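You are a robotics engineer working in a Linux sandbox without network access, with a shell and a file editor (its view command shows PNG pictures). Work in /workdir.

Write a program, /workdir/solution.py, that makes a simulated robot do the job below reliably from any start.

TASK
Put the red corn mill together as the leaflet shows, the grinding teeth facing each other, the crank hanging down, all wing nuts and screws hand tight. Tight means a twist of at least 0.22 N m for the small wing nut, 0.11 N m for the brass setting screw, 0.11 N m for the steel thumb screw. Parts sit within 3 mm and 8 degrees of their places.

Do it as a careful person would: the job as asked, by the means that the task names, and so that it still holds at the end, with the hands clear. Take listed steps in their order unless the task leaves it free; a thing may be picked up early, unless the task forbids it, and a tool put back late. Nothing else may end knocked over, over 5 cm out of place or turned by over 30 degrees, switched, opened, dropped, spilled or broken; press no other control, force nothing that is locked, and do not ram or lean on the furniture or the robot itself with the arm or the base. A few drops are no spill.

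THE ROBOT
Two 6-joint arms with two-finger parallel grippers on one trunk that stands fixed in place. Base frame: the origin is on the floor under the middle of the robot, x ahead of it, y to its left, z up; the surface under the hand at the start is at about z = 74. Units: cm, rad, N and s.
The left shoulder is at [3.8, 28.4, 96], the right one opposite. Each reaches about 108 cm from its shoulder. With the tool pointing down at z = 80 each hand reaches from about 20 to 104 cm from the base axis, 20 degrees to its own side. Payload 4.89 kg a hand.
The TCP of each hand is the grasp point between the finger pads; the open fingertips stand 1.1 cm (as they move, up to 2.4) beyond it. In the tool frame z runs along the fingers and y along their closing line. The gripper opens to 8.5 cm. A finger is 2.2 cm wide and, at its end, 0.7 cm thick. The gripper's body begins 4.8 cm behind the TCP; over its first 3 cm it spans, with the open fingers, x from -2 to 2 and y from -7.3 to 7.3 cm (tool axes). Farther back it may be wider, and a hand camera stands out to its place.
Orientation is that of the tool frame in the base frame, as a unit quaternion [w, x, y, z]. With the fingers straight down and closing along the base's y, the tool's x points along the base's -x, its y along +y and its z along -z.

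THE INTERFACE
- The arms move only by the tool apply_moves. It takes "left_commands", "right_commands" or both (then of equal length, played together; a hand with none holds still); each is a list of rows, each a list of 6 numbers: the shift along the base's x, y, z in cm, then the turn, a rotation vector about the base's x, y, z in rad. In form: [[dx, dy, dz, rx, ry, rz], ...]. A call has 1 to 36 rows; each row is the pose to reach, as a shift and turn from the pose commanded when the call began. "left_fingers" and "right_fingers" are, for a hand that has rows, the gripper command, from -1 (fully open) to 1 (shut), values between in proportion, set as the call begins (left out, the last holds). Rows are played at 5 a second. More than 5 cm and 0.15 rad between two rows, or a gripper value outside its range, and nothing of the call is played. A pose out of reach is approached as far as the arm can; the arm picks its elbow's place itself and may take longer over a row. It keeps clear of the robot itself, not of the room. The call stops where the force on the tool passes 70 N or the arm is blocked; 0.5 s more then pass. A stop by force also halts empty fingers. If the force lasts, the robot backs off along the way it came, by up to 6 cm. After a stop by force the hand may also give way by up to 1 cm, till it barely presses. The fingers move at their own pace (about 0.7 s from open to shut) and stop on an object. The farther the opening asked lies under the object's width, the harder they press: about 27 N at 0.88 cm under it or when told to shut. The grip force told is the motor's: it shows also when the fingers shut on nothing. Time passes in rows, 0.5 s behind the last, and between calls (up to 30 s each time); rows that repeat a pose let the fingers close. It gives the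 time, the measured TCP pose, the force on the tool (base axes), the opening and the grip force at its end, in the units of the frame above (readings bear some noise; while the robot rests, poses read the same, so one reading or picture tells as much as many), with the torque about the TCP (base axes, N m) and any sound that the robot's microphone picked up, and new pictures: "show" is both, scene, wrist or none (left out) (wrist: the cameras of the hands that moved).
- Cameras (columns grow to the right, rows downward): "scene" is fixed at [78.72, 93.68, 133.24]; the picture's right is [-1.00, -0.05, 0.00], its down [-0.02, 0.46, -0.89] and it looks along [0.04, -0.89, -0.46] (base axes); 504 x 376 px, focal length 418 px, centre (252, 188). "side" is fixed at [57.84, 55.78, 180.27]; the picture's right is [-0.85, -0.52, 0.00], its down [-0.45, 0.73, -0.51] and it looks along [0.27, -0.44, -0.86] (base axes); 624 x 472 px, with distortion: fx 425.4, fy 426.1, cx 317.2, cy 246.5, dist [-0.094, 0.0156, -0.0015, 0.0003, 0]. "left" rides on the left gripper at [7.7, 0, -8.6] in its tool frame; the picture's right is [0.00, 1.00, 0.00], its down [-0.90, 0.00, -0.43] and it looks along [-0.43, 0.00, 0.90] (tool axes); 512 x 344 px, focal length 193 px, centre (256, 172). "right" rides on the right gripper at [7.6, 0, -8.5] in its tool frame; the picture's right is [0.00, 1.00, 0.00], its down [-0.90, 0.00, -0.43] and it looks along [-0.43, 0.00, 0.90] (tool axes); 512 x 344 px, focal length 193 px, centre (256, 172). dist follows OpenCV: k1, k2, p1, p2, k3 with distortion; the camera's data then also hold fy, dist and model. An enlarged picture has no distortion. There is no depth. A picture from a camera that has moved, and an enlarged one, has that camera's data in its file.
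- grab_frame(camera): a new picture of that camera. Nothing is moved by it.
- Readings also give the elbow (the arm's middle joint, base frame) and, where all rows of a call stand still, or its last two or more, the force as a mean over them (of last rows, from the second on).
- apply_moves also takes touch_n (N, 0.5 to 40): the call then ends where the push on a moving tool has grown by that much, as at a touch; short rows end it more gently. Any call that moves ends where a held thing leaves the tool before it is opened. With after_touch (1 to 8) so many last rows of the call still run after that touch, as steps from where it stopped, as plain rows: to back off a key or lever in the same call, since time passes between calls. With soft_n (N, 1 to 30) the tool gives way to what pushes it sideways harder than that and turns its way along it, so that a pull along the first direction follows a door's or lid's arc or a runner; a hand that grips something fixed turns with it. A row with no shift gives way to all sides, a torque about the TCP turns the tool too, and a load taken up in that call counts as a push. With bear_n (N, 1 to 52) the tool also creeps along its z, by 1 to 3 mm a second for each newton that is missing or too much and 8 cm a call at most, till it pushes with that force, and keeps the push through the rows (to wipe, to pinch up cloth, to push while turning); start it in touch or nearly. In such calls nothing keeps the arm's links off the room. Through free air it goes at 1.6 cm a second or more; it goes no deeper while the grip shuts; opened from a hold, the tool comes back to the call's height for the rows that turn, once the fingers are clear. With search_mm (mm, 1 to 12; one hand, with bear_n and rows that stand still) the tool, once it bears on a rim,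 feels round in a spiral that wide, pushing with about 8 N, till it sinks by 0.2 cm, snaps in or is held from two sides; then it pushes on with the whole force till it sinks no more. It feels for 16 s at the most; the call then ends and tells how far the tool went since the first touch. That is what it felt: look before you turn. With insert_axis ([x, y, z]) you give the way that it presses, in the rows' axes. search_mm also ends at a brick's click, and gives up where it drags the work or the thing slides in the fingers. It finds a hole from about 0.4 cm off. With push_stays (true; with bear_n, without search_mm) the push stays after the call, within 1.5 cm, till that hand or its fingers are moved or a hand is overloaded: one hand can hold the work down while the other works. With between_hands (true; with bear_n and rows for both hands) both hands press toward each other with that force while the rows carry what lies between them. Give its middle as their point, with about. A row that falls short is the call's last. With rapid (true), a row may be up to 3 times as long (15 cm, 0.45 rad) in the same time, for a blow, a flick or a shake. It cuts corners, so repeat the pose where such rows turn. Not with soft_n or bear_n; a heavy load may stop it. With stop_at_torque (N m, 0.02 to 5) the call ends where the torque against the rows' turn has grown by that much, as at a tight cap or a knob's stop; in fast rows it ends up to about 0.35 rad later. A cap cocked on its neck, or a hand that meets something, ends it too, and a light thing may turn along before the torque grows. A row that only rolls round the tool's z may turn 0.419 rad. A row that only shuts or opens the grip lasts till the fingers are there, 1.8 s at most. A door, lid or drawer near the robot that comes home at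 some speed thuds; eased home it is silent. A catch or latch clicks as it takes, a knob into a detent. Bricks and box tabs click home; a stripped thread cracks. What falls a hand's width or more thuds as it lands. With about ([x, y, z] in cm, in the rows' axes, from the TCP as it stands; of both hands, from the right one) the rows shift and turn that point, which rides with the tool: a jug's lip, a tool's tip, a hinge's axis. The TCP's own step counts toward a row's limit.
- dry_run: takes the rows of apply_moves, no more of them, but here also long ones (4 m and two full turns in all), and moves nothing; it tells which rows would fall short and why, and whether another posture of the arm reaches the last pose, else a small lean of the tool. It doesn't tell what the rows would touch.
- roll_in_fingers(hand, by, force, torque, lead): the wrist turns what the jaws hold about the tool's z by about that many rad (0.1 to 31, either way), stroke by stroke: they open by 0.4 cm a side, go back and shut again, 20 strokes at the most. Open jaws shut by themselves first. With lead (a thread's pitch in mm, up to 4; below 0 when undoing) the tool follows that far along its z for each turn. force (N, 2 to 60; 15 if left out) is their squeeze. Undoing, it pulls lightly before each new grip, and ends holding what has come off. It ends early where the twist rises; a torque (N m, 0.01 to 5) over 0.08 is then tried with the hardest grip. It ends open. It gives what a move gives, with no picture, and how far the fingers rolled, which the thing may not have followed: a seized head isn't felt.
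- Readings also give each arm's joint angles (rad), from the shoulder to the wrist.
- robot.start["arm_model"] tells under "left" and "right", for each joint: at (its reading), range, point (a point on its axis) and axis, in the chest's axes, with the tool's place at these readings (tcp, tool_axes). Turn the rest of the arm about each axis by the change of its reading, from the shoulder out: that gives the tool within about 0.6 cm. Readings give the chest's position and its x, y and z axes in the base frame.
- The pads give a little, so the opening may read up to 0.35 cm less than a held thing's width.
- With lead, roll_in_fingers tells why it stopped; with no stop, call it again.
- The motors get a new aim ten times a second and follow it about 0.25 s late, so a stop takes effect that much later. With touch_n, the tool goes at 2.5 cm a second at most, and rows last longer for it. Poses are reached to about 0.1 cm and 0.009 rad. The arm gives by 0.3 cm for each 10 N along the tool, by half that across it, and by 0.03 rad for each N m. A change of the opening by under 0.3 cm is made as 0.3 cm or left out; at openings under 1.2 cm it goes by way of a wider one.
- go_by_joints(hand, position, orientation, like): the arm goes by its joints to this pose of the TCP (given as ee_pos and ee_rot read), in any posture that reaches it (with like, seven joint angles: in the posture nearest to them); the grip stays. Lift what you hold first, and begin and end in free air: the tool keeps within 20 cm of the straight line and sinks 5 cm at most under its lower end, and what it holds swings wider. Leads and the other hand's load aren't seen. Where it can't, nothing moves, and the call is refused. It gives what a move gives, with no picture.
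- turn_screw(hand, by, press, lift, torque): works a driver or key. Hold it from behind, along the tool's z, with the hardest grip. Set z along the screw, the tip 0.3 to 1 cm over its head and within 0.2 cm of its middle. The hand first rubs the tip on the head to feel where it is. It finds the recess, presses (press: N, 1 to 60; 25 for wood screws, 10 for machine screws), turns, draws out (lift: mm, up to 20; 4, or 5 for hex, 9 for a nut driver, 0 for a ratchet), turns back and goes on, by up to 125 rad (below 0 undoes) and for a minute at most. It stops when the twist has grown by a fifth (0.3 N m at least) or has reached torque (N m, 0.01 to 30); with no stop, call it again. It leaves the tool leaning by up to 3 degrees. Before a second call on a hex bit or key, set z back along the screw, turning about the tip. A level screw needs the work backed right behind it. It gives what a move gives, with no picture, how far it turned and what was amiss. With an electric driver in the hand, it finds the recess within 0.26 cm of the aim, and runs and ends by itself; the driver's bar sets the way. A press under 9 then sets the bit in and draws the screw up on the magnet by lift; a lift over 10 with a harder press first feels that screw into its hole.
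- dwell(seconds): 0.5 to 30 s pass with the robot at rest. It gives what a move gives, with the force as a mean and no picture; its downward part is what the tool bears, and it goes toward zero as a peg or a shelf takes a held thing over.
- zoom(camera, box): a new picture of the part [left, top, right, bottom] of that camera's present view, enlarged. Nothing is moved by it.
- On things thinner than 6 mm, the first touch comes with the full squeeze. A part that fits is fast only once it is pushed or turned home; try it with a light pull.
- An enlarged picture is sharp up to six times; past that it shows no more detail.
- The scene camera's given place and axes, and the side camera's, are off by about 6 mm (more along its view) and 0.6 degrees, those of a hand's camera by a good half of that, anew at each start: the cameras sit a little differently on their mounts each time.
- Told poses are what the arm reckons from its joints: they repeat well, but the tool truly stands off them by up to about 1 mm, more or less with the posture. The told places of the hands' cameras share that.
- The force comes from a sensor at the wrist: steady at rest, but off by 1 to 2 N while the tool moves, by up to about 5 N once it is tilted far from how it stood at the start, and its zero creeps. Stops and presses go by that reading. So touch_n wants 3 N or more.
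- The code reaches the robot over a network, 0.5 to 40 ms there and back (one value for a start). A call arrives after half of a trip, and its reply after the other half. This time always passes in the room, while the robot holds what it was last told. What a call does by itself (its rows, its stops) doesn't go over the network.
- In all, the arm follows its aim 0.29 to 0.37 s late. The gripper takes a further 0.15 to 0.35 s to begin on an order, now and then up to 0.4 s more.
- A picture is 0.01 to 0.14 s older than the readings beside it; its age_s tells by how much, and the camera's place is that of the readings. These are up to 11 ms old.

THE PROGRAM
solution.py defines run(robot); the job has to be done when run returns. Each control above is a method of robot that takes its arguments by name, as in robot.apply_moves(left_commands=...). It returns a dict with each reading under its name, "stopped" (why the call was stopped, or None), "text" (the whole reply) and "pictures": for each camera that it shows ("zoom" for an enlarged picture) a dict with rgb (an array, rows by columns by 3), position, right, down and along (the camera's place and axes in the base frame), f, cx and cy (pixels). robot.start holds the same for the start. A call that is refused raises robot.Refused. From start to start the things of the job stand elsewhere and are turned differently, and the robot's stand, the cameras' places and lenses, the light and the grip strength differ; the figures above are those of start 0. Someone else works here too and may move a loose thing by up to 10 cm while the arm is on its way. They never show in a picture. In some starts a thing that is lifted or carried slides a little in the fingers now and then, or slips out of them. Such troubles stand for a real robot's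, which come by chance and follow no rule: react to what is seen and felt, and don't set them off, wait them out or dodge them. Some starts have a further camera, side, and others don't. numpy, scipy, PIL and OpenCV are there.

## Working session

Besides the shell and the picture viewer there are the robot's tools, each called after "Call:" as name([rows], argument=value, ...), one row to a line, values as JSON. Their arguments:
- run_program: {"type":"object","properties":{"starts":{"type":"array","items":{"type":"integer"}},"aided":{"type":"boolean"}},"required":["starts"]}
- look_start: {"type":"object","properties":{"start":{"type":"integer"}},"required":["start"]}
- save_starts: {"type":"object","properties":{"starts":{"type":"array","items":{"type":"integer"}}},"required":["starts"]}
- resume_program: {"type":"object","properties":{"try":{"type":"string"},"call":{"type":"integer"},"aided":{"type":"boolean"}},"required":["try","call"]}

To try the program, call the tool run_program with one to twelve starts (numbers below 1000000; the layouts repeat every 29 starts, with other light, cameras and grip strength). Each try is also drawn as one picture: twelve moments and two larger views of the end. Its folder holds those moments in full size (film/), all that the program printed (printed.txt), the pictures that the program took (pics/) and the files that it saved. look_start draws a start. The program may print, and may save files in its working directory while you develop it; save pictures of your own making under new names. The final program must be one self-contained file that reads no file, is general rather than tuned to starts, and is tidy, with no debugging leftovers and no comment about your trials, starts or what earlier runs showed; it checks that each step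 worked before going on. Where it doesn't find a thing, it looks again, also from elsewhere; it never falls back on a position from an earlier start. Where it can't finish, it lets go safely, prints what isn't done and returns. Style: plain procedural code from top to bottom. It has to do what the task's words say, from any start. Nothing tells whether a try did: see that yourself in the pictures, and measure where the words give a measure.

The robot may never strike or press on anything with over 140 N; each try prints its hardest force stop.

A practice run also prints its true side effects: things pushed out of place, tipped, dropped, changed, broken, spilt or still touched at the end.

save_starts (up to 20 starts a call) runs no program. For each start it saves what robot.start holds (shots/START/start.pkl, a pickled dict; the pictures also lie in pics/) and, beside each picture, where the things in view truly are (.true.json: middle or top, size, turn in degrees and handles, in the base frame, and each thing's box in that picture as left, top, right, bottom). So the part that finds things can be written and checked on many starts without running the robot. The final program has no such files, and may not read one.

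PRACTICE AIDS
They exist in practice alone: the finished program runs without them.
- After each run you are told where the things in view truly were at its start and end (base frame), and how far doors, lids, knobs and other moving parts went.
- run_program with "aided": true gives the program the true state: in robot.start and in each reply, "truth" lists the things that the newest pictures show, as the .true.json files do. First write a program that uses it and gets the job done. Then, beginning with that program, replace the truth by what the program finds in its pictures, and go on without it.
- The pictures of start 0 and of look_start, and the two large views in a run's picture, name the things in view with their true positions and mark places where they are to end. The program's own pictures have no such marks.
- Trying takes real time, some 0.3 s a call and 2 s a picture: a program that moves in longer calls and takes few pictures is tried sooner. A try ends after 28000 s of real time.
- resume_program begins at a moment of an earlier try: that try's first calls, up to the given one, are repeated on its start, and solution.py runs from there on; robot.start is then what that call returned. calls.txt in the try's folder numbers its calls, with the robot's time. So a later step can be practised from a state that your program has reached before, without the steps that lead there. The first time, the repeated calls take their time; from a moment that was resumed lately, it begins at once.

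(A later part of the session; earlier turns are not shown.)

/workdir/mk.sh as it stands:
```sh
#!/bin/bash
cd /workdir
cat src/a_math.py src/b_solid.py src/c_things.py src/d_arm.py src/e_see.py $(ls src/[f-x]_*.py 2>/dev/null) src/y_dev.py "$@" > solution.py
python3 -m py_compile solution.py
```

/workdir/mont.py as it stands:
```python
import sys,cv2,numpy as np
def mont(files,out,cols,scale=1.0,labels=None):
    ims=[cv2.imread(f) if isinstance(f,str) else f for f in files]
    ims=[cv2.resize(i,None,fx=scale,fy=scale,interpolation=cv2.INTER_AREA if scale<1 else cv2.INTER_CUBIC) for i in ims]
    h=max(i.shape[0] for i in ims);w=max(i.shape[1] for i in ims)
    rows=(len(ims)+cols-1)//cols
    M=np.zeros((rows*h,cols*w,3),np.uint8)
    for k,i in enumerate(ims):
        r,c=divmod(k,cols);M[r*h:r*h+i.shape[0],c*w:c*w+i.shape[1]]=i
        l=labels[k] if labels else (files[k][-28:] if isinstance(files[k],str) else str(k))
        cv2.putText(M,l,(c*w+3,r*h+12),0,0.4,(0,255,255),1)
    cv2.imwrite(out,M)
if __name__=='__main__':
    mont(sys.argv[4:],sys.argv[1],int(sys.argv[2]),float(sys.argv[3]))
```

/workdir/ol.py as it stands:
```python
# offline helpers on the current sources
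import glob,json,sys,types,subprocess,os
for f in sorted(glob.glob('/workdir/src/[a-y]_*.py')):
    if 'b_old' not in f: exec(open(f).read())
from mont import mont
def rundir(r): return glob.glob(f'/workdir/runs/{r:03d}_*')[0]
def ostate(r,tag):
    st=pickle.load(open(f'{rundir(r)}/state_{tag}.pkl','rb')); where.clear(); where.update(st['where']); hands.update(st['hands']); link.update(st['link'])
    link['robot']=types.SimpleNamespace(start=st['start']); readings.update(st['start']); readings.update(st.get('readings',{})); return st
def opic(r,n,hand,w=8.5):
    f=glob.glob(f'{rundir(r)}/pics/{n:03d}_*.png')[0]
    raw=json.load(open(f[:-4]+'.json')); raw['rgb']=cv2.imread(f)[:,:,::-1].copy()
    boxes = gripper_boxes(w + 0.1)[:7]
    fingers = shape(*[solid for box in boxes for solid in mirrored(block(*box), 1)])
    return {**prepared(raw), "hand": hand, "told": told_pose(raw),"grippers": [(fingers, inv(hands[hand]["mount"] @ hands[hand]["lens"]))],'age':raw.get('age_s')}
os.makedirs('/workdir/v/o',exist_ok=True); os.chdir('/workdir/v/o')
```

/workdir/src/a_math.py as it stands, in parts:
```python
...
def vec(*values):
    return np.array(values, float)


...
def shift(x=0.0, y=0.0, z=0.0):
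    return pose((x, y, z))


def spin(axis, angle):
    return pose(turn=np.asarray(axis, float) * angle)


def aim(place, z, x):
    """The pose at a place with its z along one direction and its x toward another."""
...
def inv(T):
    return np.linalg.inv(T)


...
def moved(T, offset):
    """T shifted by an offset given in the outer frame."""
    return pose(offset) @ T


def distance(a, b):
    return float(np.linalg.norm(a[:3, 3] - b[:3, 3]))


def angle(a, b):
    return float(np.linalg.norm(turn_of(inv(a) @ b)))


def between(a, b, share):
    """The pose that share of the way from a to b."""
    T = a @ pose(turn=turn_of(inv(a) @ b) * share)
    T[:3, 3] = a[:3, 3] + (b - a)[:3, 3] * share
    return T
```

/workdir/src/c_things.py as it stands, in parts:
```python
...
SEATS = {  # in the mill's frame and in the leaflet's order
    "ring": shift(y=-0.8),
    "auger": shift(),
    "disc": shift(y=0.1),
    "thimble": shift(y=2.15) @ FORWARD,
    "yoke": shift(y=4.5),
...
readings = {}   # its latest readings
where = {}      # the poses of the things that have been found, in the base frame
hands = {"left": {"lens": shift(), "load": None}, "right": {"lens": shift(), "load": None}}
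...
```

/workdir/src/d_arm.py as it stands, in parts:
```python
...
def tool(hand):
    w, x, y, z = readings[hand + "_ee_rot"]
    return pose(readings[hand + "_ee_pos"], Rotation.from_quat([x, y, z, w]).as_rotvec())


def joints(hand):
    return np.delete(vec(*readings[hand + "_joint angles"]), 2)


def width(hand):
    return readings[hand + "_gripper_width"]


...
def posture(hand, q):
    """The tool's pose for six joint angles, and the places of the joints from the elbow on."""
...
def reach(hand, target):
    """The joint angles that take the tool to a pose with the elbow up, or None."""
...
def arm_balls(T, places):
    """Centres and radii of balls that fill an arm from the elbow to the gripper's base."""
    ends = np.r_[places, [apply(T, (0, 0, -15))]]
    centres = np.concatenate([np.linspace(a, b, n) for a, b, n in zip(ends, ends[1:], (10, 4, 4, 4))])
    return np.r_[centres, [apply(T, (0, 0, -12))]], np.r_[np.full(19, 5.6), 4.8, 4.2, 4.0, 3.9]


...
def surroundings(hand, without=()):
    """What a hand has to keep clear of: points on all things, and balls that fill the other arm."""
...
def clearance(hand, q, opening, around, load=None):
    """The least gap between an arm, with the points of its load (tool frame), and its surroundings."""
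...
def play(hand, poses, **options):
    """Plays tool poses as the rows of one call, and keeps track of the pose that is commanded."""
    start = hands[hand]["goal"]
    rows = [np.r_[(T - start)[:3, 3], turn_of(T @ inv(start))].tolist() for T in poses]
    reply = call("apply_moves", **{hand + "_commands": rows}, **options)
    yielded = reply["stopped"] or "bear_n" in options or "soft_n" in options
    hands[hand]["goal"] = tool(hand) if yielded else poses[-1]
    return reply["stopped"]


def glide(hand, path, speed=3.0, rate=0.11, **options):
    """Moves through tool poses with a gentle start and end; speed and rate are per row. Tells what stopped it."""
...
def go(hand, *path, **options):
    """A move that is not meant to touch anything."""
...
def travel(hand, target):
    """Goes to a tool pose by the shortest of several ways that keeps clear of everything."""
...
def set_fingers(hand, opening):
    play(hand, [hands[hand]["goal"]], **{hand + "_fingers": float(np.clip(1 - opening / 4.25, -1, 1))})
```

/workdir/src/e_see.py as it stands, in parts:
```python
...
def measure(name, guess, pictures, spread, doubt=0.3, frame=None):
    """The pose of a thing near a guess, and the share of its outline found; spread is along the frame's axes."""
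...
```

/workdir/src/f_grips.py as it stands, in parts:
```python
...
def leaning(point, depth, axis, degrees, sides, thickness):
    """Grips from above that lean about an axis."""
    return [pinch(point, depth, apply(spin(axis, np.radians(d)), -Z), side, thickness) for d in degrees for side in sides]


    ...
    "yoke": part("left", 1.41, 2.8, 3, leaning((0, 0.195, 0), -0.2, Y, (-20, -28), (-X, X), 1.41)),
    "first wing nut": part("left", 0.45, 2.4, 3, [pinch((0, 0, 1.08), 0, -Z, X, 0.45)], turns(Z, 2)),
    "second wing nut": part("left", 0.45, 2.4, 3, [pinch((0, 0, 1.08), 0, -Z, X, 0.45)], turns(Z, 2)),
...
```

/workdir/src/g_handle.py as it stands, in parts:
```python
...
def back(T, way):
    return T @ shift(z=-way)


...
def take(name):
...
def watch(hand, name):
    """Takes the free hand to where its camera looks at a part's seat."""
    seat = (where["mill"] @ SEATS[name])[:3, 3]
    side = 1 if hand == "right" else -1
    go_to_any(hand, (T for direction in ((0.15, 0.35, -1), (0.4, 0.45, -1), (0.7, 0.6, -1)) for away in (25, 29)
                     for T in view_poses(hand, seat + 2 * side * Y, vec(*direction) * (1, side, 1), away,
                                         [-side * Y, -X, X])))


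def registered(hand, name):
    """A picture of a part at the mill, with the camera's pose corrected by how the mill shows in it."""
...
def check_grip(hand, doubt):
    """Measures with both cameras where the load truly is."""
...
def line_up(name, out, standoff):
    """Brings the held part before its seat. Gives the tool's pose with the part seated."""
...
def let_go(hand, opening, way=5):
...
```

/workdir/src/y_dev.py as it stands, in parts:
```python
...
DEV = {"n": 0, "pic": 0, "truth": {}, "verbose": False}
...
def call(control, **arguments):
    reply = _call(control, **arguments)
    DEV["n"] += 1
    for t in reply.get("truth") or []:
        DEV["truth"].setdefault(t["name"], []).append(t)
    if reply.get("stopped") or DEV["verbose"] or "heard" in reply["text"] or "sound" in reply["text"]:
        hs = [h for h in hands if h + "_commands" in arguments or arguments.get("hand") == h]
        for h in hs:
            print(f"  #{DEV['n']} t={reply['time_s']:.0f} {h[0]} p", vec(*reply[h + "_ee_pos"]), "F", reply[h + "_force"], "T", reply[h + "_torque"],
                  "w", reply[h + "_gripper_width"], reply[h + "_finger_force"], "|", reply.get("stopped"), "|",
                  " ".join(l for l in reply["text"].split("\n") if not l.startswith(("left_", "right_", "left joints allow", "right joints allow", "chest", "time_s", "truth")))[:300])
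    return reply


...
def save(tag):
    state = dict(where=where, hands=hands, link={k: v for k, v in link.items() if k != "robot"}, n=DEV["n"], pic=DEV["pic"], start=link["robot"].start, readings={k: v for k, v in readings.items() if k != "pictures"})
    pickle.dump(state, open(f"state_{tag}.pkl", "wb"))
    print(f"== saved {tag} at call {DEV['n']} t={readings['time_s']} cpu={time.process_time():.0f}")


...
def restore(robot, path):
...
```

Call:
resume_program(try="009_start0", call=46, aided=true)

```text
start 0: the program ran to its end; ended at 151 s after 34 calls; force stops 0; side effects: none; picture: runs/010_start0/film.png
truly, at the start (base frame, cm): notched grinding ring middle [80.5, 34.9, 79.0], turned 90.0 degrees; feed auger middle [70.2, 27.4, 77.8], turned 0.0 degrees; hubbed grinding disc middle [80.5, 28.6, 79.1], turned 90.0 degrees; brass thrust thimble middle [78.0, -6.7, 75.8], turned -76.0 degrees; bridge yoke middle [84.0, 20.2, 76.1], turned 91.0 degrees; brass shaft collar middle [74.9, -12.8, 75.4], turned -56.0 degrees; mill crank middle [73.2, -27.7, 75.4], turned -76.0 degrees; arched plate guard middle [70.5, 5.0, 77.6], turned -90.0 degrees; funnel hopper middle [69.1, -45.0, 79.4], turned -95.0 degrees; wooden hopper cover middle [101.1, -34.1, 76.0], turned -60.0 degrees; small wing nut middle [87.0, 27.2, 75.9], turned -93.0 degrees; small wing nut middle [90.9, 31.3, 75.9], turned -108.0 degrees; brass setting screw middle [91.5, 24.2, 77.2], turned -90.0 degrees; steel thumb screw middle [70.5, -14.5, 77.2], turned -90.0 degrees
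truly, at the end (base frame, cm): notched grinding ring middle [85.5, -0.1, 90.4], turned 0.0 degrees; feed auger middle [85.5, 0.1, 90.4], turned 78.0 degrees; hubbed grinding disc middle [80.5, 28.6, 79.1], turned 90.0 degrees; brass thrust thimble middle [78.0, -6.7, 75.8], turned -76.0 degrees; bridge yoke middle [84.0, 20.2, 76.1], turned 91.0 degrees; brass shaft collar middle [74.9, -12.8, 75.4], turned -56.0 degrees; mill crank middle [73.2, -27.7, 75.4], turned -76.0 degrees; arched plate guard middle [70.5, 5.0, 77.6], turned -90.0 degrees; funnel hopper middle [69.1, -45.0, 79.4], turned -95.0 degrees; wooden hopper cover middle [101.1, -34.1, 76.0], turned -60.0 degrees; small wing nut middle [87.0, 27.2, 75.9], turned -93.0 degrees; small wing nut middle [90.9, 31.3, 75.9], turned -108.0 degrees; brass setting screw middle [91.5, 24.2, 77.2], turned -90.0 degrees; steel thumb screw middle [70.5, -14.5, 77.2], turned -90.0 degrees; corn mill leaflet middle [112.0, 26.9, 87.3], turned -108.0 degrees
16]
  #52 fit auger at [70.28 34.31 77.91] moved [-0.03 -0.02  0.06] 0.002 found [0.84 0.84] [217]
  #58 fit mill  moved [-0.03 -0.05 -0.02] 0.000 found [0.81] [218]
  #59 fit mill  moved [ 0.01  0.   -0.  ] 0.000 found [0.7] [219]
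  #59 fit auger off seat [ 0.02 19.3  -0.  ] [-0.004 -0.004 -0.006] moved [ 0.   -0.02  0.02] 0.007 found [0.74 0.77] [219]
  #61 fit mill  moved [-0.04 -0.05 -0.02] 0.000 found [0.83] [220]
  #62 fit mill  moved [ 0.01  0.   -0.  ] 0.000 found [0.74] [221]
  #62 fit auger off seat [-0.01 18.28 -0.04] [ 0.001 -0.007  0.002] moved [ 0.01  0.01 -0.03] 0.003 found [0.73 0.76] [221]
  #65 fit mill  moved [-0.03 -0.07 -0.01] 0.000 found [0.81] [222]
  #66 fit mill  moved [ 0.01 -0.    0.03] 0.000 found [0.5] [223]
  #66 fit auger off seat [-0.04 12.01  0.06] [0.002 0.002 0.005] moved [-0.02  0.01 -0.  ] 0.002 found [0.7  0.79] [223]
== saved auger_up at call 67 t=133.8 cpu=8
  #68 t=135 l p [85.44  6.48 91.54] F [0.4, 0.3, -6.9] T [0.06, 0.09, -0.04] w 3.95 26.3 | None | 
10.6 [-0.032 10.577  0.019]
  #69 t=137 l p [85.53  5.9  91.59] F [0.6, 1.2, -5.3] T [-0.07, 0.03, 0.0] w 3.95 26.5 | None | 
10 [0.058 9.997 0.069]
  #70 t=138 l p [85.48  4.97 91.6 ] F [1.5, 0.8, -6.0] T [0.06, 0.03, 0.03] w 3.95 26.9 | None | 
9 [0.008 9.067 0.079]
  #71 t=140 l p [85.51  3.9  91.61] F [0.5, 0.7, -5.3] T [0.04, 0.05, -0.03] w 3.95 26.8 | None | 
8 [0.038 7.997 0.089]
  #72 t=142 l p [85.53  2.91 91.6 ] F [0.5, 1.0, -5.9] T [0.02, 0.07, -0.02] w 3.95 26.1 | None | 
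7 [0.058 7.007 0.079]
  #73 t=143 l p [85.51  2.5  91.58] F [0.4, 1.2, -3.8] T [0.0, 0.03, -0.02] w 3.95 26.4 | None | 
6.6 [0.038 6.597 0.059]
  #74 fit mill  moved [-0.03 -0.07  0.  ] 0.000 found [0.77] [224]
  #75 fit mill  moved [ 0.01 -0.04  0.1 ] 0.000 found [0.5] [225]
  #75 fit auger off seat [ 0.02  6.63 -0.05] [-0.006  0.003 -0.002] moved [-0.03  0.03 -0.07] 0.004 found [0.83 0.83] [225]
  #76 t=147 l p [85.52  2.48 91.59] F [0.0, 1.0, -5.4] T [0.04, 0.05, -0.02] w 3.95 26.1 | None | 
  #77 t=148 l p [85.52  2.48 91.6 ] F [0.1, 0.5, 0.4] T [-0.04, 0.06, -0.04] w 5.39 0.0 | None | 
  #78 t=150 l p [85.56  4.29 96.18] F [-2.7, -0.4, -1.7] T [0.08, -0.29, -0.09] w 5.39 0.1 | None | 
  #79 fit mill  moved [ 0.05 -0.06  0.13] 0.000 found [0.75] [226]
  #80 fit mill  moved [-0.04 -0.03 -0.02] 0.000 found [0.78] [227]
  #80 fit auger off seat [ 0.    6.64 -0.03] [ 0.011 -0.005 -0.002] moved [-0.02  0.01  0.01] 0.018 found [0.48 0.69] [227]
== saved auger_in at call 80 t=150.4 cpu=13
```

```bash
cd /workdir; ls runs/010_start0/film; python3 mont.py v/a.png 3 1 runs/010_start0/film/$(ls runs/010_start0/film | tail -1) runs/010_start0/fit22{6,7}.png
```

```text
00_47s.png
01_58s.png
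02_69s.png
03_77s.png
04_82s.png
05_94s.png
06_100s.png
07_115s.png
08_122s.png
09_130s.png
10_147s.png
11_151s.png
```

View /workdir/v/a.png

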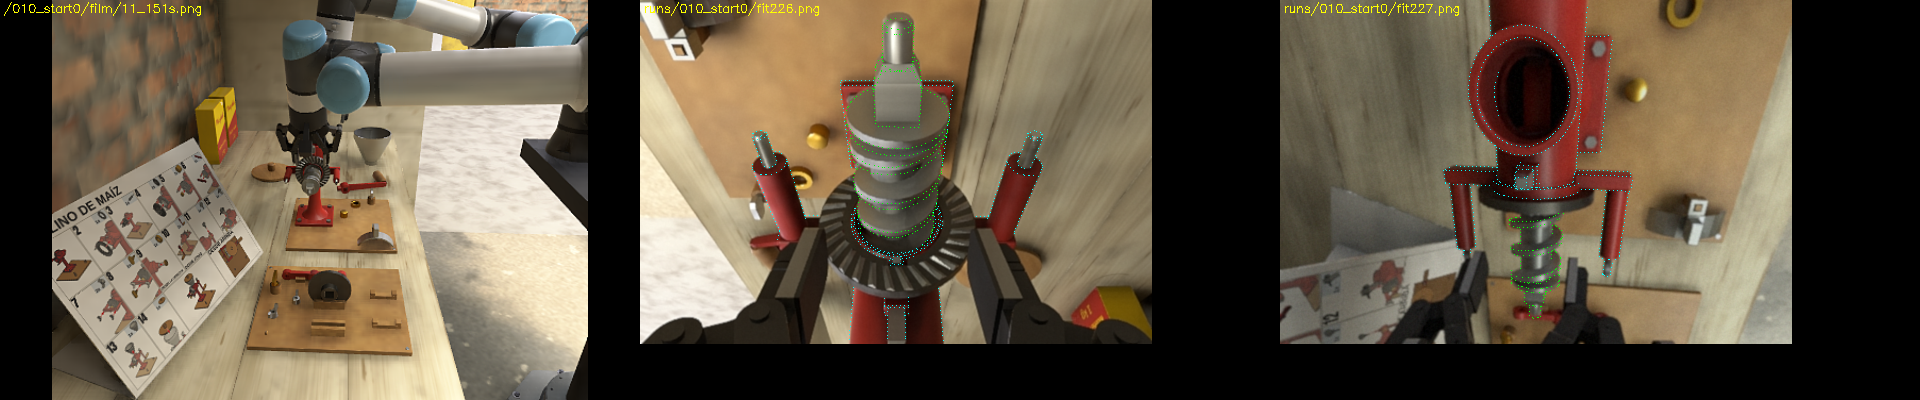

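```bash
cd /workdir; python3 - <<'E'
exec(open('/workdir/ol.py').read())
ostate(10,'auger_in')
for h in hands:
    print(h,joints(h),tool(h)[:3,3],tool(h)[:3,2],clearance(h,joints(h),width(h),surroundings(h)), width(h))
c=[arm_balls(*posture(h,joints(h))) for h in hands]
print((np.linalg.norm(c[0][0][:,None]-c[1][0],axis=2)-c[0][1][:,None]-c[1][1]).min())
E
cat > x1.py <<'E'
def run(robot):
    restore(robot, '/workdir/runs/010_start0/state_auger_in.pkl')
    G = leaning((0, 1.85, 0), 0.9, X, (-35,), (Y,), 1.6)[0]
    set_fingers("left", 3.2)
    travel("left", back(where["auger"] @ G, 4))
    DEV["verbose"] = True
    go("left", where["auger"] @ G, speed=1)
    set_fingers("left", 0)
    hands["left"].update(load="auger", grip=inv(tool("left")) @ where["auger"])
    check_grip("left", 0.3)
    home = where["mill"] @ inv(where["auger"]) @ hands["left"]["goal"]
    for way in (6.5, 5, 4, 3, 2, 1, 0.4, 0, -0.3, -0.6):
        s = glide("left", [moved(home, Y * way)], speed=0.4, touch_n=15)
        print(way, (tool("left") - home)[:3, 3])
        if s: break
    check_grip("left", 0.2)
    let_go("left", 3)
    where["auger"] = measure("auger", where["auger"], [registered(h, "auger") for h in hands], (.2, .2, .2, .02, .05, .02))[0]
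    save("auger")
    DEV["verbose"] = False
    take("disc")
    home = line_up("disc", Y, 3.8)
    save("disc_up")
    DEV["verbose"] = True
    for way in (2.2, 1.8, 1.4, 1, 0.5, 0.2, 0, -0.3, -0.6):
        s = glide("left", [moved(home, Y * way)], speed=0.4, touch_n=12)
        print(way, (tool("left") - home)[:3, 3])
        if s: break
    check_grip("left", 0.2)
    let_go("left", 4.6)
    where["disc"] = measure("disc", where["disc"], [registered(h, "disc") for h in hands], (.2, .2, .2, .02, .05, .02))[0]
    save("disc")
E
./mk.sh x1.py
```

```text
left [ 0.185  0.946  0.7    1.717  1.19  -1.375] [85.56  4.29 96.18] [-0.002 -0.376 -0.927] -7.561605299427285 5.39
right [ 0.367  1.037  0.276  1.473  1.541 -1.213] [ 83.26   2.84 105.32] [ 0.138  0.083 -0.987] -2.8669510168157517 8.5
2.616522429685966
```

Call:
resume_program(try="010_start0", call=80, aided=true)

```text
start 0: the program ran to its end; ended at 239 s after 56 calls; force stops 0; side effects: none; picture: runs/011_start0/film.png
truly, at the start (base frame, cm): notched grinding ring middle [80.5, 34.9, 79.0], turned 90.0 degrees; feed auger middle [70.2, 27.4, 77.8], turned 0.0 degrees; hubbed grinding disc middle [80.5, 28.6, 79.1], turned 90.0 degrees; brass thrust thimble middle [78.0, -6.7, 75.8], turned -76.0 degrees; bridge yoke middle [84.0, 20.2, 76.1], turned 91.0 degrees; brass shaft collar middle [74.9, -12.8, 75.4], turned -56.0 degrees; mill crank middle [73.2, -27.7, 75.4], turned -76.0 degrees; arched plate guard middle [70.5, 5.0, 77.6], turned -90.0 degrees; funnel hopper middle [69.1, -45.0, 79.4], turned -95.0 degrees; wooden hopper cover middle [101.1, -34.1, 76.0], turned -60.0 degrees; small wing nut middle [87.0, 27.2, 75.9], turned -93.0 degrees; small wing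 nut middle [90.9, 31.3, 75.9], turned -108.0 degrees; brass setting screw middle [91.5, 24.2, 77.2], turned -90.0 degrees; steel thumb screw middle [70.5, -14.5, 77.2], turned -90.0 degrees
truly, at the end (base frame, cm): notched grinding ring middle [85.5, -0.1, 90.4], turned 4.0 degrees; feed auger middle [85.5, -6.6, 90.4], turned 157.0 degrees; hubbed grinding disc middle [85.6, 1.4, 90.4], turned 157.0 degrees; brass thrust thimble middle [78.0, -6.7, 75.8], turned -76.0 degrees; bridge yoke middle [84.0, 20.2, 76.1], turned 91.0 degrees; brass shaft collar middle [74.9, -12.8, 75.4], turned -56.0 degrees; mill crank middle [73.2, -27.7, 75.4], turned -76.0 degrees; arched plate guard middle [70.5, 5.0, 77.6], turned -90.0 degrees; funnel hopper middle [69.1, -45.0, 79.4], turned -95.0 degrees; wooden hopper cover middle [101.1, -34.1, 76.0], turned -60.0 degrees; small wing nut middle [87.0, 27.2, 75.9], turned -93.0 degrees; small wing nut middle [90.9, 31.3, 75.9], turned -108.0 degrees; brass setting screw middle [91.5, 24.2, 77.2], turned -90.0 degrees; steel thumb screw middle [70.5, -14.5, 77.2], turned -90.0 degrees; corn mill leaflet middle [112.0, 26.9, 87.3], turned -108.0 degrees
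 -0.01] 0.000 found [0.81] [336]
  #116 fit mill  moved [ 0.06 -0.02  0.02] 0.000 found [0.48] [337]
  #116 fit disc off seat [ 0.09  4.76 -0.05] [0.012 0.003 0.003] moved [ 0.06 -0.05 -0.03] 0.013 found [0.9  0.85] [337]
  #118 fit mill  moved [-0.03 -0.07  0.  ] 0.000 found [0.8] [338]
  #119 fit mill  moved [ 0.04 -0.02  0.02] 0.000 found [0.34] [339]
  #119 fit disc off seat [-0.    3.78  0.  ] [0.003 0.003 0.004] moved [0.02 0.03 0.02] 0.004 found [0.86 0.78] [339]
== saved disc_up at call 120 t=218.2 cpu=14
  #121 t=220 l p [85.57  5.61 91.79] F [0.9, 0.6, -1.9] T [0.1, 0.15, -0.13] w 3.15 26.3 | None | 
2.2 [0.075 2.189 0.035]
  #122 t=222 l p [85.54  5.21 91.81] F [0.7, 0.2, -2.2] T [0.11, 0.15, -0.11] w 3.15 26.0 | None | 
1.8 [0.045 1.789 0.055]
  #123 t=223 l p [85.56  4.79 91.8 ] F [0.7, 0.1, -2.3] T [0.13, 0.13, -0.09] w 3.15 26.3 | None | 
1.4 [0.065 1.369 0.045]
  #124 t=225 l p [85.47  4.49 91.81] F [0.8, 0.1, -2.0] T [0.14, 0.11, -0.08] w 3.15 26.4 | None | 
1 [-0.025  1.069  0.055]
  #125 t=226 l p [85.51  3.9  91.79] F [0.6, 0.7, -1.9] T [0.07, 0.12, -0.08] w 3.15 26.4 | None | 
0.5 [0.015 0.479 0.035]
  #126 t=227 l p [85.52  3.57 91.79] F [0.8, 0.4, -2.3] T [0.09, 0.16, -0.11] w 3.15 26.5 | None | 
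0.2 [0.025 0.149 0.035]
  #127 t=229 l p [85.54  3.47 91.81] F [0.9, 0.1, -2.4] T [0.12, 0.16, -0.11] w 3.15 25.8 | None | 
0 [0.045 0.049 0.055]
  #128 t=230 l p [85.57  3.36 91.81] F [-0.1, 5.0, -2.1] T [0.28, 0.18, -0.13] w 3.15 26.0 | None | 
-0.3 [ 0.075 -0.061  0.055]
  #129 t=231 l p [85.56  3.36 91.81] F [0.0, 11.5, -2.4] T [0.17, 0.14, -0.14] w 3.15 26.2 | None | 
-0.6 [ 0.065 -0.061  0.055]
  #130 fit mill  moved [-0.03 -0.06  0.03] 0.001 found [0.78] [340]
  #131 fit mill  moved [ 0.06 -0.06  0.16] 0.000 found [0.89] [341]
  #131 fit disc off seat [ 0.04  0.02 -0.09] [-0.001 -0.001 -0.002] moved [-0.02  0.05 -0.17] 0.003 found [0.85 0.82] [341]
  #132 t=234 l p [85.59  3.37 91.82] F [0.6, 0.8, -2.6] T [0.15, 0.16, -0.09] w 3.15 26.5 | None | 
  #133 t=236 l p [85.59  3.37 91.86] F [0.6, 0.3, 0.8] T [0.04, 0.13, -0.09] w 4.65 0.0 | None | 
  #134 t=238 l p [85.65  6.34 95.97] F [0.1, -0.1, 0.8] T [0.08, 0.04, -0.06] w 4.65 0.1 | None | 
  #135 fit mill  moved [ 0.07 -0.07  0.15] 0.001 found [0.8] [342]
  #136 fit mill  moved [-0.03 -0.06  0.02] 0.001 found [0.78] [343]
  #136 fit disc off seat [ 0.05  0.02 -0.1 ] [-0.001  0.    -0.003] moved [ 0.02 -0.   -0.01] 0.002 found [0.8  0.88] [343]
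== saved disc at call 136 t=237.5 cpu=19
```

```bash
cd /workdir; cat > p.sh <<'E'
#!/bin/bash
# prints of a run without the mill's registrations
grep -v "fit mill  moved" /workdir/runs/$(printf %03d $1)_*/printed.txt | sed 's/| None | *$//; s/  */ /g' | cut -c1-${2:-200}
E
chmod +x p.sh; ./p.sh 11 | head -28
```

```text
 #83 t=156 l p [85.53 9.68 91.8 ] F [0.6, 0.2, 1.0] T [0.08, 0.11, -0.08] w 3.18 0.0 
 #84 t=158 l p [85.53 9.69 91.8 ] F [0.5, 0.5, 1.0] T [0.06, 0.1, -0.06] w 1.61 27.0 
 #86 fit auger off seat [-0.01 6.71 -0.09] [ 0.01 -0.005 0.01 ] moved [-0.02 0.07 -0.06] 0.011 found [0.72 0.44] [329]
 #87 t=162 l p [85.57 9.56 91.82] F [1.1, 2.0, 1.1] T [0.25, 0.1, 0.02] w 1.61 26.7 
6.5 [ 0.012 6.558 -0.008]
 #88 t=164 l p [85.65 8.18 91.96] F [-0.1, 5.4, 3.7] T [0.13, 0.16, -0.06] w 1.61 26.7 
5 [0.092 5.178 0.132]
 #89 t=165 l p [85.62 7.07 92.03] F [0.2, 3.6, 4.2] T [0.06, 0.12, -0.09] w 1.61 27.2 
4 [0.062 4.068 0.202]
 #90 t=167 l p [85.59 6.07 92.04] F [-0.9, 4.1, 4.7] T [-0.02, 0.14, -0.02] w 1.61 27.2 
3 [0.032 3.068 0.212]
 #91 t=169 l p [85.58 5.12 92.05] F [-0.5, 4.3, 5.2] T [0.06, 0.13, -0.1] w 1.61 27.1 
2 [0.022 2.118 0.222]
 #92 t=170 l p [85.58 4.11 92.02] F [-0.2, 4.2, 5.3] T [0.0, 0.12, 0.02] w 1.61 27.0 
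1 [0.022 1.108 0.192]
 #93 t=172 l p [85.56 3.45 91.99] F [-0.1, 4.1, 5.5] T [0.0, 0.14, -0.01] w 1.61 27.1 
0.4 [0.002 0.448 0.162]
 #94 t=173 l p [85.56 3.09 91.99] F [0.1, 3.2, 4.0] T [0.08, 0.14, 0.0] w 1.61 26.8 
0 [0.002 0.088 0.162]
 #95 t=174 l p [85.55 2.97 92.01] F [-1.2, 8.3, 4.0] T [0.01, 0.15, -0.08] w 1.61 26.9 
-0.3 [-0.008 -0.032 0.182]
 #96 t=176 l p [85.57 2.96 92.02] F [-4.0, 15.6, 5.4] T [0.1, 0.22, -0.12] w 1.61 26.0 
-0.6 [ 0.012 -0.042 0.192]
 #98 fit auger off seat [ 0.14 -0.05 0.04] [ 0.016 -0. 0.021] moved [ 0.12 -0.02 -0.11] 0.022 found [0.7 0.55] [331]
 #99 t=180 l p [85.54 2.96 92.01] F [0.7, 1.0, 1.4] T [0.15, 0.17, -0.02] w 1.61 26.8 
 #100 t=181 l p [85.54 2.96 92.01] F [0.9, 0.2, 1.2] T [0.08, 0.15, -0.1] w 2.97 0.0 
 #101 t=183 l p [85.57 5.81 96.14] F [0.3, 0.3, 0.8] T [0.04, 0.08, -0.08] w 2.97 0.1 
 #103 fit auger off seat [ 0.06 -0.03 0.05] [ 0.004 -0. 0.001] moved [-0.08 0.02 0.01] 0.023 found [0.84 0.93] [333]
```

```bash
cd /workdir; python3 - <<'E'
s=open('src/g_handle.py').read()
s=s.replace("[-side * Y, -X, X])))","[side * Y, -X, X])))")
open('src/g_handle.py','w').write(s)
s=open('src/c_things.py').read()
s=s.replace('"auger": shift(),','"auger": shift(y=-0.03),').replace('"disc": shift(y=0.1)','"disc": shift(y=0.12)')
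open('src/c_things.py','w').write(s)
E
cat > x1.py <<'E'
def steps(hand, home, out, ways, force=10):
    DEV["verbose"] = True
    for way in ways:
        s = glide(hand, [moved(home, out * way)], speed=0.3, touch_n=force)
        print(way, (tool(hand) - home)[:3, 3])
        if s: break
    DEV["verbose"] = False

def seen_now(name):
    where[name] = measure(name, where[name], [registered(h, name) for h in hands], (.2, .2, .2, .03, .03, .03))[0]

def run(robot):
    restore(robot, '/workdir/runs/011_start0/state_disc.pkl')
    take("thimble")
    home = line_up("thimble", Y, 1.7)
    save("thimble_up")
    steps("left", home, Y, (1.1, 0.6, 0.2, 0, -0.3))
    let_go("left", 3.2)
    seen_now("thimble")
    save("thimble")
    take("yoke")
    home = line_up("yoke", Y, 2.1)
    save("yoke_up")
    steps("left", home, Y, (1.5, 1.2, 0.85))
    let_go("left", 1.85, 3)
    seen_now("yoke")
    set_fingers("left", 0)
    T = where["mill"] @ SEATS["yoke"] @ leaning((0, 0.9 + 0.7, 0), 0.3, Y, (-20,), (-X,), 0)[0]
    go("left", back(moved(T, 2.2 * Y), 3), moved(T, 2.2 * Y), speed=1)
    steps("left", T, Y, (1.2, 0.8, 0.4, 0, -0.4))
    go("left", moved(T, 1.5 * Y), back(moved(T, 1.5 * Y), 3), speed=1)
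    where["yoke"] = where["mill"] @ SEATS["yoke"]
    seen_now("yoke")
    save("yoke")
E
./mk.sh x1.py
```

```text
(no output)
```

Call:
resume_program(try="011_start0", call=136, aided=true)

```text
start 0: the program ran to its end; ended at 351 s after 63 calls; force stops 0; side effects: none; picture: runs/012_start0/film.png
truly, at the start (base frame, cm): notched grinding ring middle [80.5, 34.9, 79.0], turned 90.0 degrees; feed auger middle [70.2, 27.4, 77.8], turned 0.0 degrees; hubbed grinding disc middle [80.5, 28.6, 79.1], turned 90.0 degrees; brass thrust thimble middle [78.0, -6.7, 75.8], turned -76.0 degrees; bridge yoke middle [84.0, 20.2, 76.1], turned 91.0 degrees; brass shaft collar middle [74.9, -12.8, 75.4], turned -56.0 degrees; mill crank middle [73.2, -27.7, 75.4], turned -76.0 degrees; arched plate guard middle [70.5, 5.0, 77.6], turned -90.0 degrees; funnel hopper middle [69.1, -45.0, 79.4], turned -95.0 degrees; wooden hopper cover middle [101.1, -34.1, 76.0], turned -60.0 degrees; small wing nut middle [87.0, 27.2, 75.9], turned -93.0 degrees; small wing nut middle [90.9, 31.3, 75.9], turned -108.0 degrees; brass setting screw middle [91.5, 24.2, 77.2], turned -90.0 degrees; steel thumb screw middle [70.5, -14.5, 77.2], turned -90.0 degrees
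truly, at the end (base frame, cm): notched grinding ring middle [85.5, -0.1, 90.4], turned 4.0 degrees; feed auger middle [85.5, -6.6, 90.4], turned 175.0 degrees; hubbed grinding disc middle [85.6, 1.4, 90.4], turned 176.0 degrees; brass thrust thimble middle [85.5, 3.3, 90.4], turned 0.0 degrees; bridge yoke middle [85.5, 5.0, 90.4], turned 89.0 degrees; brass shaft collar middle [74.9, -12.8, 75.4], turned -56.0 degrees; mill crank middle [73.2, -27.7, 75.4], turned -76.0 degrees; arched plate guard middle [70.5, 5.0, 77.6], turned -90.0 degrees; funnel hopper middle [69.1, -45.0, 79.4], turned -95.0 degrees; wooden hopper cover middle [101.1, -34.1, 76.0], turned -60.0 degrees; small wing nut middle [87.0, 27.2, 75.9], turned -93.0 degrees; small wing nut middle [90.9, 31.3, 75.9], turned -108.0 degrees; brass setting screw middle [91.5, 24.2, 77.2], turned -90.0 degrees; steel thumb screw middle [70.5, -14.5, 77.2], turned -90.0 degrees; corn mill leaflet middle [112.0, 26.9, 87.3], turned -108.0 degrees
 rank 0 score 3.76
  #169 fit yoke at [84.03 19.87 76.17] moved [ 0.03 -0.14  0.07] 0.023 found [0.73] [452]
  #171 fit yoke at [84.06 19.98 76.25] moved [0.03 0.1  0.09] 0.007 found [0.76 0.98] [453]
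  #177 fit mill  moved [-0.02 -0.02 -0.01] 0.000 found [0.79] [454]
  #178 fit mill  moved [ 0.11 -0.06  0.07] 0.001 found [0.74] [455]
  #178 fit yoke off seat [-0.06  3.21 -0.11] [0.009 0.    0.003] moved [-0.07  0.07 -0.16] 0.005 found [0.91 0.91] [455]
  #180 fit mill  moved [-0.03 -0.02 -0.01] 0.000 found [0.8] [456]
  #181 fit mill  moved [ 0.11 -0.07  0.06] 0.001 found [0.66] [457]
  #181 fit yoke off seat [ 0.05  2.06 -0.11] [0.004 0.014 0.003] moved [ 0.02 -0.   -0.01] 0.013 found [0.94 0.87] [457]
== saved yoke_up at call 182 t=326.5 cpu=14
  #183 t=328 l p [84.68  6.58 93.15] F [0.4, 0.8, -1.5] T [-0.12, 0.12, -0.03] w 1.4 26.7 | None | 
1.5 [ 0.084  1.558 -0.043]
  #184 t=329 l p [84.59  6.21 93.17] F [0.2, 0.6, -2.1] T [-0.1, 0.05, -0.01] w 1.4 27.0 | None | 
1.2 [-0.006  1.188 -0.023]
  #185 t=331 l p [84.65  5.91 93.21] F [0.2, 0.9, -2.1] T [-0.12, 0.1, -0.03] w 1.4 27.0 | None | 
0.85 [0.054 0.888 0.017]
  #189 fit mill  moved [ 0.08 -0.05  0.1 ] 0.001 found [0.78] [458]
  #190 fit mill  moved [-0.03 -0.03  0.  ] 0.000 found [0.75] [459]
  #190 fit yoke off seat [-0.    0.87 -0.05] [0.014 0.    0.001] moved [-0.01 -0.02 -0.12] 0.016 found [0.91 0.9 ] [459]
  #193 t=343 l p [84.78  7.6  92.55] F [0.4, 1.4, 0.5] T [-0.13, 0.07, -0.03] w 0.0 21.7 | None | 
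1.2 [-0.011  1.158  0.057]
  #194 t=344 l p [84.8   7.21 92.53] F [0.1, 1.0, 0.5] T [-0.09, 0.07, -0.02] w 0.0 21.7 | None | 
0.8 [0.009 0.768 0.037]
  #195 t=346 l p [84.83  6.97 92.56] F [-0.3, 3.5, 2.0] T [-0.08, 0.05, 0.0] w 0.0 22.0 | None | 
0.4 [0.039 0.528 0.067]
  #196 t=347 l p [84.83  6.95 92.6 ] F [0.1, 1.7, 0.6] T [-0.1, 0.05, -0.02] w 0.0 21.7 | stopped in row 4 (left hand): the force on the tool changed by as much as was asked; the commanded pose now lies on the row's line, as far along as the tool got | stopped in row 4 (left hand): the force on the tool changed by as much as was asked; the commanded pose now lies on the row's line, as far along as the tool got
0 [0.039 0.508 0.107]
  #198 fit mill  moved [ 0.09 -0.04  0.1 ] 0.000 found [0.65] [460]
  #199 fit mill  moved [-0.02 -0.02  0.01] 0.001 found [0.77] [461]
  #199 fit yoke off seat [ 0.01 -0.   -0.06] [ 0.003 -0.001  0.001] moved [ 0.01 -0.   -0.06] 0.003 found [0.84 0.89] [461]
== saved yoke at call 199 t=349.2 cpu=19
```

```bash
cd /workdir; ./p.sh 12 | head -24
```

```text
 grasp thimble: rank 0 score 3.52
 #140 fit thimble at [78.13 -6.7 75.09] moved [0.13 0. 0.09] 0.005 found [0.98] [444]
 #142 fit thimble at [78.05 -6.7 75.14] moved [-0.07 -0. 0.06] 0.021 found [0.97 0.74] [445]
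 #150 fit thimble off seat [0.02 2.66 0.05] [ 0.004 -1.046 0.01 ] moved [ 0.02 -0.04 -0. ] 0.012 found [0.96 0.79] [447]
 #153 fit thimble off seat [ 0.05 1.72 -0.08] [-0.004 -1.047 0.015] moved [ 0.02 -0.03 -0.01] 0.013 found [0.93 0.87] [449]
== saved thimble_up at call 154 t=276.0 cpu=7
 #155 t=278 l p [85.89 6.53 91.06] F [3.0, 0.2, 1.1] T [0.33, 0.14, -0.42] w 1.96 27.0 
1.1 [ 0.049 1.136 -0.009]
 #156 t=279 l p [85.88 6.03 91.05] F [2.5, -0.9, 0.8] T [0.33, 0.15, -0.45] w 1.96 26.9 
0.6 [ 0.039 0.636 -0.019]
 #157 t=281 l p [85.85 5.62 91.06] F [2.9, -0.9, 0.6] T [0.33, 0.14, -0.5] w 1.96 26.8 
0.2 [ 0.009 0.226 -0.009]
 #158 t=282 l p [85.89 5.46 91.06] F [2.4, 0.9, 0.6] T [0.33, 0.15, -0.47] w 1.96 26.6 
0 [ 0.049 0.066 -0.009]
 #159 t=283 l p [85.92 5.45 91.07] F [2.9, 7.7, -1.3] T [0.39, 0.15, -0.39] w 1.96 26.9 
-0.3 [0.079 0.056 0.001]
 #164 fit thimble off seat [ 0.01 0.01 -0.09] [-0.003 -1.045 -0.003] moved [-0.04 -0. -0.1 ] 0.009 found [0.91 0.83] [451]
== saved thimble at call 164 t=287.6 cpu=9
 grasp yoke: rank 0 score 3.76
 #169 fit yoke at [84.03 19.87 76.17] moved [ 0.03 -0.14 0.07] 0.023 found [0.73] [452]
 #171 fit yoke at [84.06 19.98 76.25] moved [0.03 0.1 0.09] 0.007 found [0.76 0.98] [453]
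 #178 fit yoke off seat [-0.06 3.21 -0.11] [0.009 0. 0.003] moved [-0.07 0.07 -0.16] 0.005 found [0.91 0.91] [455]
 #181 fit yoke off seat [ 0.05 2.06 -0.11] [0.004 0.014 0.003] moved [ 0.02 -0. -0.01] 0.013 found [0.94 0.87] [457]
== saved yoke_up at call 182 t=326.5 cpu=14
```

```bash
cd /workdir; python3 - <<'E'
s=open('src/d_arm.py').read()
s=s.replace('''    yielded = reply["stopped"] or "bear_n" in options or "soft_n" in options
    hands[hand]["goal"] = tool(hand) if yielded else poses[-1]
''','''    goal = tool(hand) if reply["stopped"] else poses[-1]
    if "row's line" in (reply["stopped"] or ""):
        line = [between(a, b, share) for a, b in zip([start, *poses], poses) for share in np.linspace(0, 1, 12)]
        goal = min(line, key=lambda T: distance(T, tool(hand)) + 10 * angle(T, tool(hand)))
    hands[hand]["goal"] = goal
''')
open('src/d_arm.py','w').write(s)
s=open('src/y_dev.py').read()
s=s.replace('''"|", reply.get("stopped"), "|",''','''"|",''')
open('src/y_dev.py','w').write(s)
s=open('src/f_grips.py').read()
s=s.replace("(0, 0, 1.08)","(0, 0, 1.15)")
open('src/f_grips.py','w').write(s)
E
sed -i '/^def run/,$d' x1.py; cp x1.py x0.py; cat > x1.py <<'E'
def axial(hand):
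    z = tool(hand)[:3, 2]
    return round(float(vec(*readings[hand + "_force"]) @ z), 1), round(float(vec(*readings[hand + "_torque"]) @ z), 3)

def run(robot):
    restore(robot, '/workdir/runs/012_start0/state_yoke.pkl')
    hand = "left"; name = "first wing nut"
    hands[hand]["goal"] = tool(hand)
    take(name)
    seat = where["mill"] @ SEATS[name]
    T = aim(seat[:3, 3], (0, -1, -0.03), -X) @ shift(z=-3.6)
    print(reach(hand, T), reach(hand, T @ spin(Z, np.pi)))
    travel(hand, back(T, 2.2))
    watch("right", name)
    for doubt in (0.6, 0.2):
        check_grip(hand, doubt)
        T = moved(hands[hand]["goal"], (seat - where[name])[:3, 3])
        go(hand, moved(T, Y * 1.1), speed=1)
    save("nut_up")
    print(axial(hand))
    steps(hand, T, Y, (0.8, 0.6, 0.45, 0.3), 5)
    G = hands[hand]["goal"]
    save("nut_on")
    for k in range(4):
        play(hand, [G @ spin(Z, (k * 4 + j + 1) * np.pi / 16) for j in range(4)])
        print(k, axial(hand), (tool(hand) - T)[:3, 3], joints(hand))
    check_grip(hand, 0.2)
    glide(hand, [back(hands[hand]["goal"], 0.4)]); print("pull", axial(hand), (tool(hand) - T)[:3, 3])
    check_grip(hand, 0.2)
E
./mk.sh x0.py x1.py
```

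```text
(no output)
```

Call:
resume_program(try="012_start0", call=199, aided=true)

```text
start 0: the program ran to its end; ended at 397 s after 29 calls; force stops 0; side effects: pm nut is still touched; picture: runs/013_start0/film.png
truly, at the start (base frame, cm): notched grinding ring middle [80.5, 34.9, 79.0], turned 90.0 degrees; feed auger middle [70.2, 27.4, 77.8], turned 0.0 degrees; hubbed grinding disc middle [80.5, 28.6, 79.1], turned 90.0 degrees; brass thrust thimble middle [78.0, -6.7, 75.8], turned -76.0 degrees; bridge yoke middle [84.0, 20.2, 76.1], turned 91.0 degrees; brass shaft collar middle [74.9, -12.8, 75.4], turned -56.0 degrees; mill crank middle [73.2, -27.7, 75.4], turned -76.0 degrees; arched plate guard middle [70.5, 5.0, 77.6], turned -90.0 degrees; funnel hopper middle [69.1, -45.0, 79.4], turned -95.0 degrees; wooden hopper cover middle [101.1, -34.1, 76.0], turned -60.0 degrees; small wing nut middle [87.0, 27.2, 75.9], turned -93.0 degrees; small wing nut middle [90.9, 31.3, 75.9], turned -108.0 degrees; brass setting screw middle [91.5, 24.2, 77.2], turned -90.0 degrees; steel thumb screw middle [70.5, -14.5, 77.2], turned -90.0 degrees
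truly, at the end (base frame, cm): notched grinding ring middle [85.5, -0.1, 90.4], turned 4.0 degrees; feed auger middle [85.5, -6.6, 90.4], turned 175.0 degrees; hubbed grinding disc middle [85.6, 1.4, 90.4], turned 176.0 degrees; brass thrust thimble middle [85.5, 3.3, 90.4], turned 0.0 degrees; bridge yoke middle [85.5, 5.0, 90.4], turned 89.0 degrees; brass shaft collar middle [74.9, -12.8, 75.4], turned -56.0 degrees; mill crank middle [73.2, -27.7, 75.4], turned -76.0 degrees; arched plate guard middle [70.5, 5.0, 77.6], turned -90.0 degrees; funnel hopper middle [69.1, -45.0, 79.4], turned -95.0 degrees; wooden hopper cover middle [101.1, -34.1, 76.0], turned -60.0 degrees; small wing nut middle [79.9, 6.8, 90.5], turned -180.0 degrees; small wing nut middle [90.9, 31.3, 75.9], turned -108.0 degrees; brass setting screw middle [91.5, 24.2, 77.2], turned -90.0 degrees; steel thumb screw middle [70.5, -14.5, 77.2], turned -90.0 degrees; corn mill leaflet middle [112.0, 26.9, 87.3], turned -108.0 degrees
  grasp first wing nut: rank 0 score 4.08
  #203 fit first wing nut at [87.15 27.31 75.06] moved [0.15 0.11 0.06] 0.004 found [0.89] [562]
  #205 fit first wing nut at [87.11 27.24 75.11] moved [-0.04 -0.07  0.06] 0.007 found [0.9  0.38] [563]
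[-0.062  0.968  1.132  0.982  0.069 -1.118] [-0.062  0.968  1.132  0.982  0.069  2.023]
  #211 fit mill  moved [-0.02 -0.   -0.01] 0.000 found [0.93] [564]
  #212 fit mill  moved [0.12 0.07 0.07] 0.001 found [0.87] [565]
  #212 fit first wing nut off seat [0.04 2.23 0.02] [ 0.011 -3.127 -0.05 ] moved [-0.03 -0.08 -0.05] 0.015 found [0.9  0.78] [565]
  #214 fit mill  moved [-0.05  0.   -0.02] 0.000 found [0.9] [566]
  #215 fit mill  moved [0.12 0.07 0.04] 0.001 found [0.89] [567]
  #215 fit first wing nut off seat [ 0.    1.09 -0.04] [ 0.013 -3.126 -0.046] moved [-0.    0.03  0.  ] 0.005 found [0.84 0.83] [567]
== saved nut_up at call 216 t=385.0 cpu=5
(0.8, -0.073)
  #217 t=386 l p [79.92  9.82 90.73] F [3.1, -0.7, 1.7] T [0.32, 0.1, -0.52] w 0.45 23.6 | 
0.8 [0.054 0.893 0.027]
  #218 t=388 l p [79.93  9.72 90.67] F [3.1, 0.2, 0.4] T [0.35, 0.11, -0.55] w 0.45 24.3 | 
0.6 [ 0.064  0.793 -0.033]
  #219 t=389 l p [79.91  9.6  90.61] F [3.1, -1.7, -2.3] T [0.45, 0.11, -0.55] w 0.45 24.4 | stopped in row 3 (left hand): the force on the tool changed by as much as was asked; the commanded pose now lies on the row's line, as far along as the tool got
0.45 [ 0.044  0.673 -0.093]
== saved nut_on at call 219 t=388.8 cpu=5
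0 (2.2, -0.126) [ 0.064  0.663 -0.113] [-0.07   0.977  1.107  0.899  0.077 -1.97 ]
1 (2.4, -0.104) [ 0.084  0.653 -0.113] [-0.07   0.976  1.11   0.918  0.079 -2.738]
2 (-6.7, -0.126) [ 0.064  0.633 -0.053] [-0.07   0.918  1.276  1.421  0.077 -3.061]
3 (-14.5, -0.113) [ 0.014  0.613 -0.043] [-0.07   0.911  1.388  1.894  0.063 -3.089]
  #224 fit mill  moved [-0.04  0.01 -0.01] 0.000 found [0.94] [568]
  #225 fit mill  moved [ 0.03 -0.    0.08] 0.000 found [0.7] [569]
  #225 fit first wing nut off seat [-0.01  0.49  0.04] [0.017 0.481 0.006] moved [-0.17 -0.06  0.04] 0.055 found [0.97 0.6 ] [569]
pull (-2.9, -0.108) [ 0.014  0.613 -0.043]
  #227 fit mill  moved [-0.05  0.01 -0.01] 0.000 found [0.92] [570]
  #228 fit mill  moved [0.02 0.01 0.08] 0.000 found [0.68] [571]
  #228 fit first wing nut off seat [-0.01  0.5   0.02] [0.013 0.466 0.005] moved [ 0.    0.01 -0.02] 0.016 found [0.96 0.62] [571]
```

```bash
cd /workdir; cat >> x0.py <<'E'
def axial(hand):
    z = tool(hand)[:3, 2]
    return round(float(vec(*readings[hand + "_force"]) @ z), 1), round(float(vec(*readings[hand + "_torque"]) @ z), 3)

E
cat > x1.py <<'E'
def run(robot):
    restore(robot, '/workdir/runs/012_start0/state_yoke.pkl')
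    hand = "left"; name = "first wing nut"
    hands[hand]["goal"] = tool(hand)
    take(name)
    seat = where["mill"] @ SEATS[name]
    T = aim(seat[:3, 3], (0, -1, -0.03), X) @ shift(z=-3.6)
    travel(hand, back(T, 2.2))
    watch("right", name)
    for doubt in (0.6, 0.2):
        check_grip(hand, doubt)
        T = moved(hands[hand]["goal"], (seat - where[name])[:3, 3])
        go(hand, moved(T, Y * 1.1), speed=1)
    save("nut_up")
    print(axial(hand))
    steps(hand, T, Y, (0.8, 0.6, 0.45), 5)
    save("nut_on")
    G = hands[hand]["goal"]
    for stroke in range(16):
        log = []
        for k in range(4):
            s = play(hand, [G @ spin(Z, (k * 6 + j + 1) * np.pi / 24) for j in range(6)], stop_at_torque=0.15)
            log.append(axial(hand))
            if s: print(s); break
        print(stroke, log, (tool(hand) - T)[:3, 3], joints(hand)[5], width(hand))
        if s: break
        if stroke == 0: save("nut_stroke0")
        set_fingers(hand, 4.2)
        hands[hand]["load"] = None
        if stroke % 2 == 0:
            where[name] = measure(name, seat @ spin(Z, 0) @ shift(z=0.55 - 0.05 * stroke), [registered("right", name)], (.03, .03, .2, .01, .01, .1))[0]
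        G = moved(G, -0.05 * Y)
        play(hand, [G @ spin(Z, np.pi - (j + 1) * np.pi / 8) for j in range(8)])
        set_fingers(hand, 0)
    save("nut_stop")
E
./mk.sh x0.py x1.py
```

```text
(no output)
```

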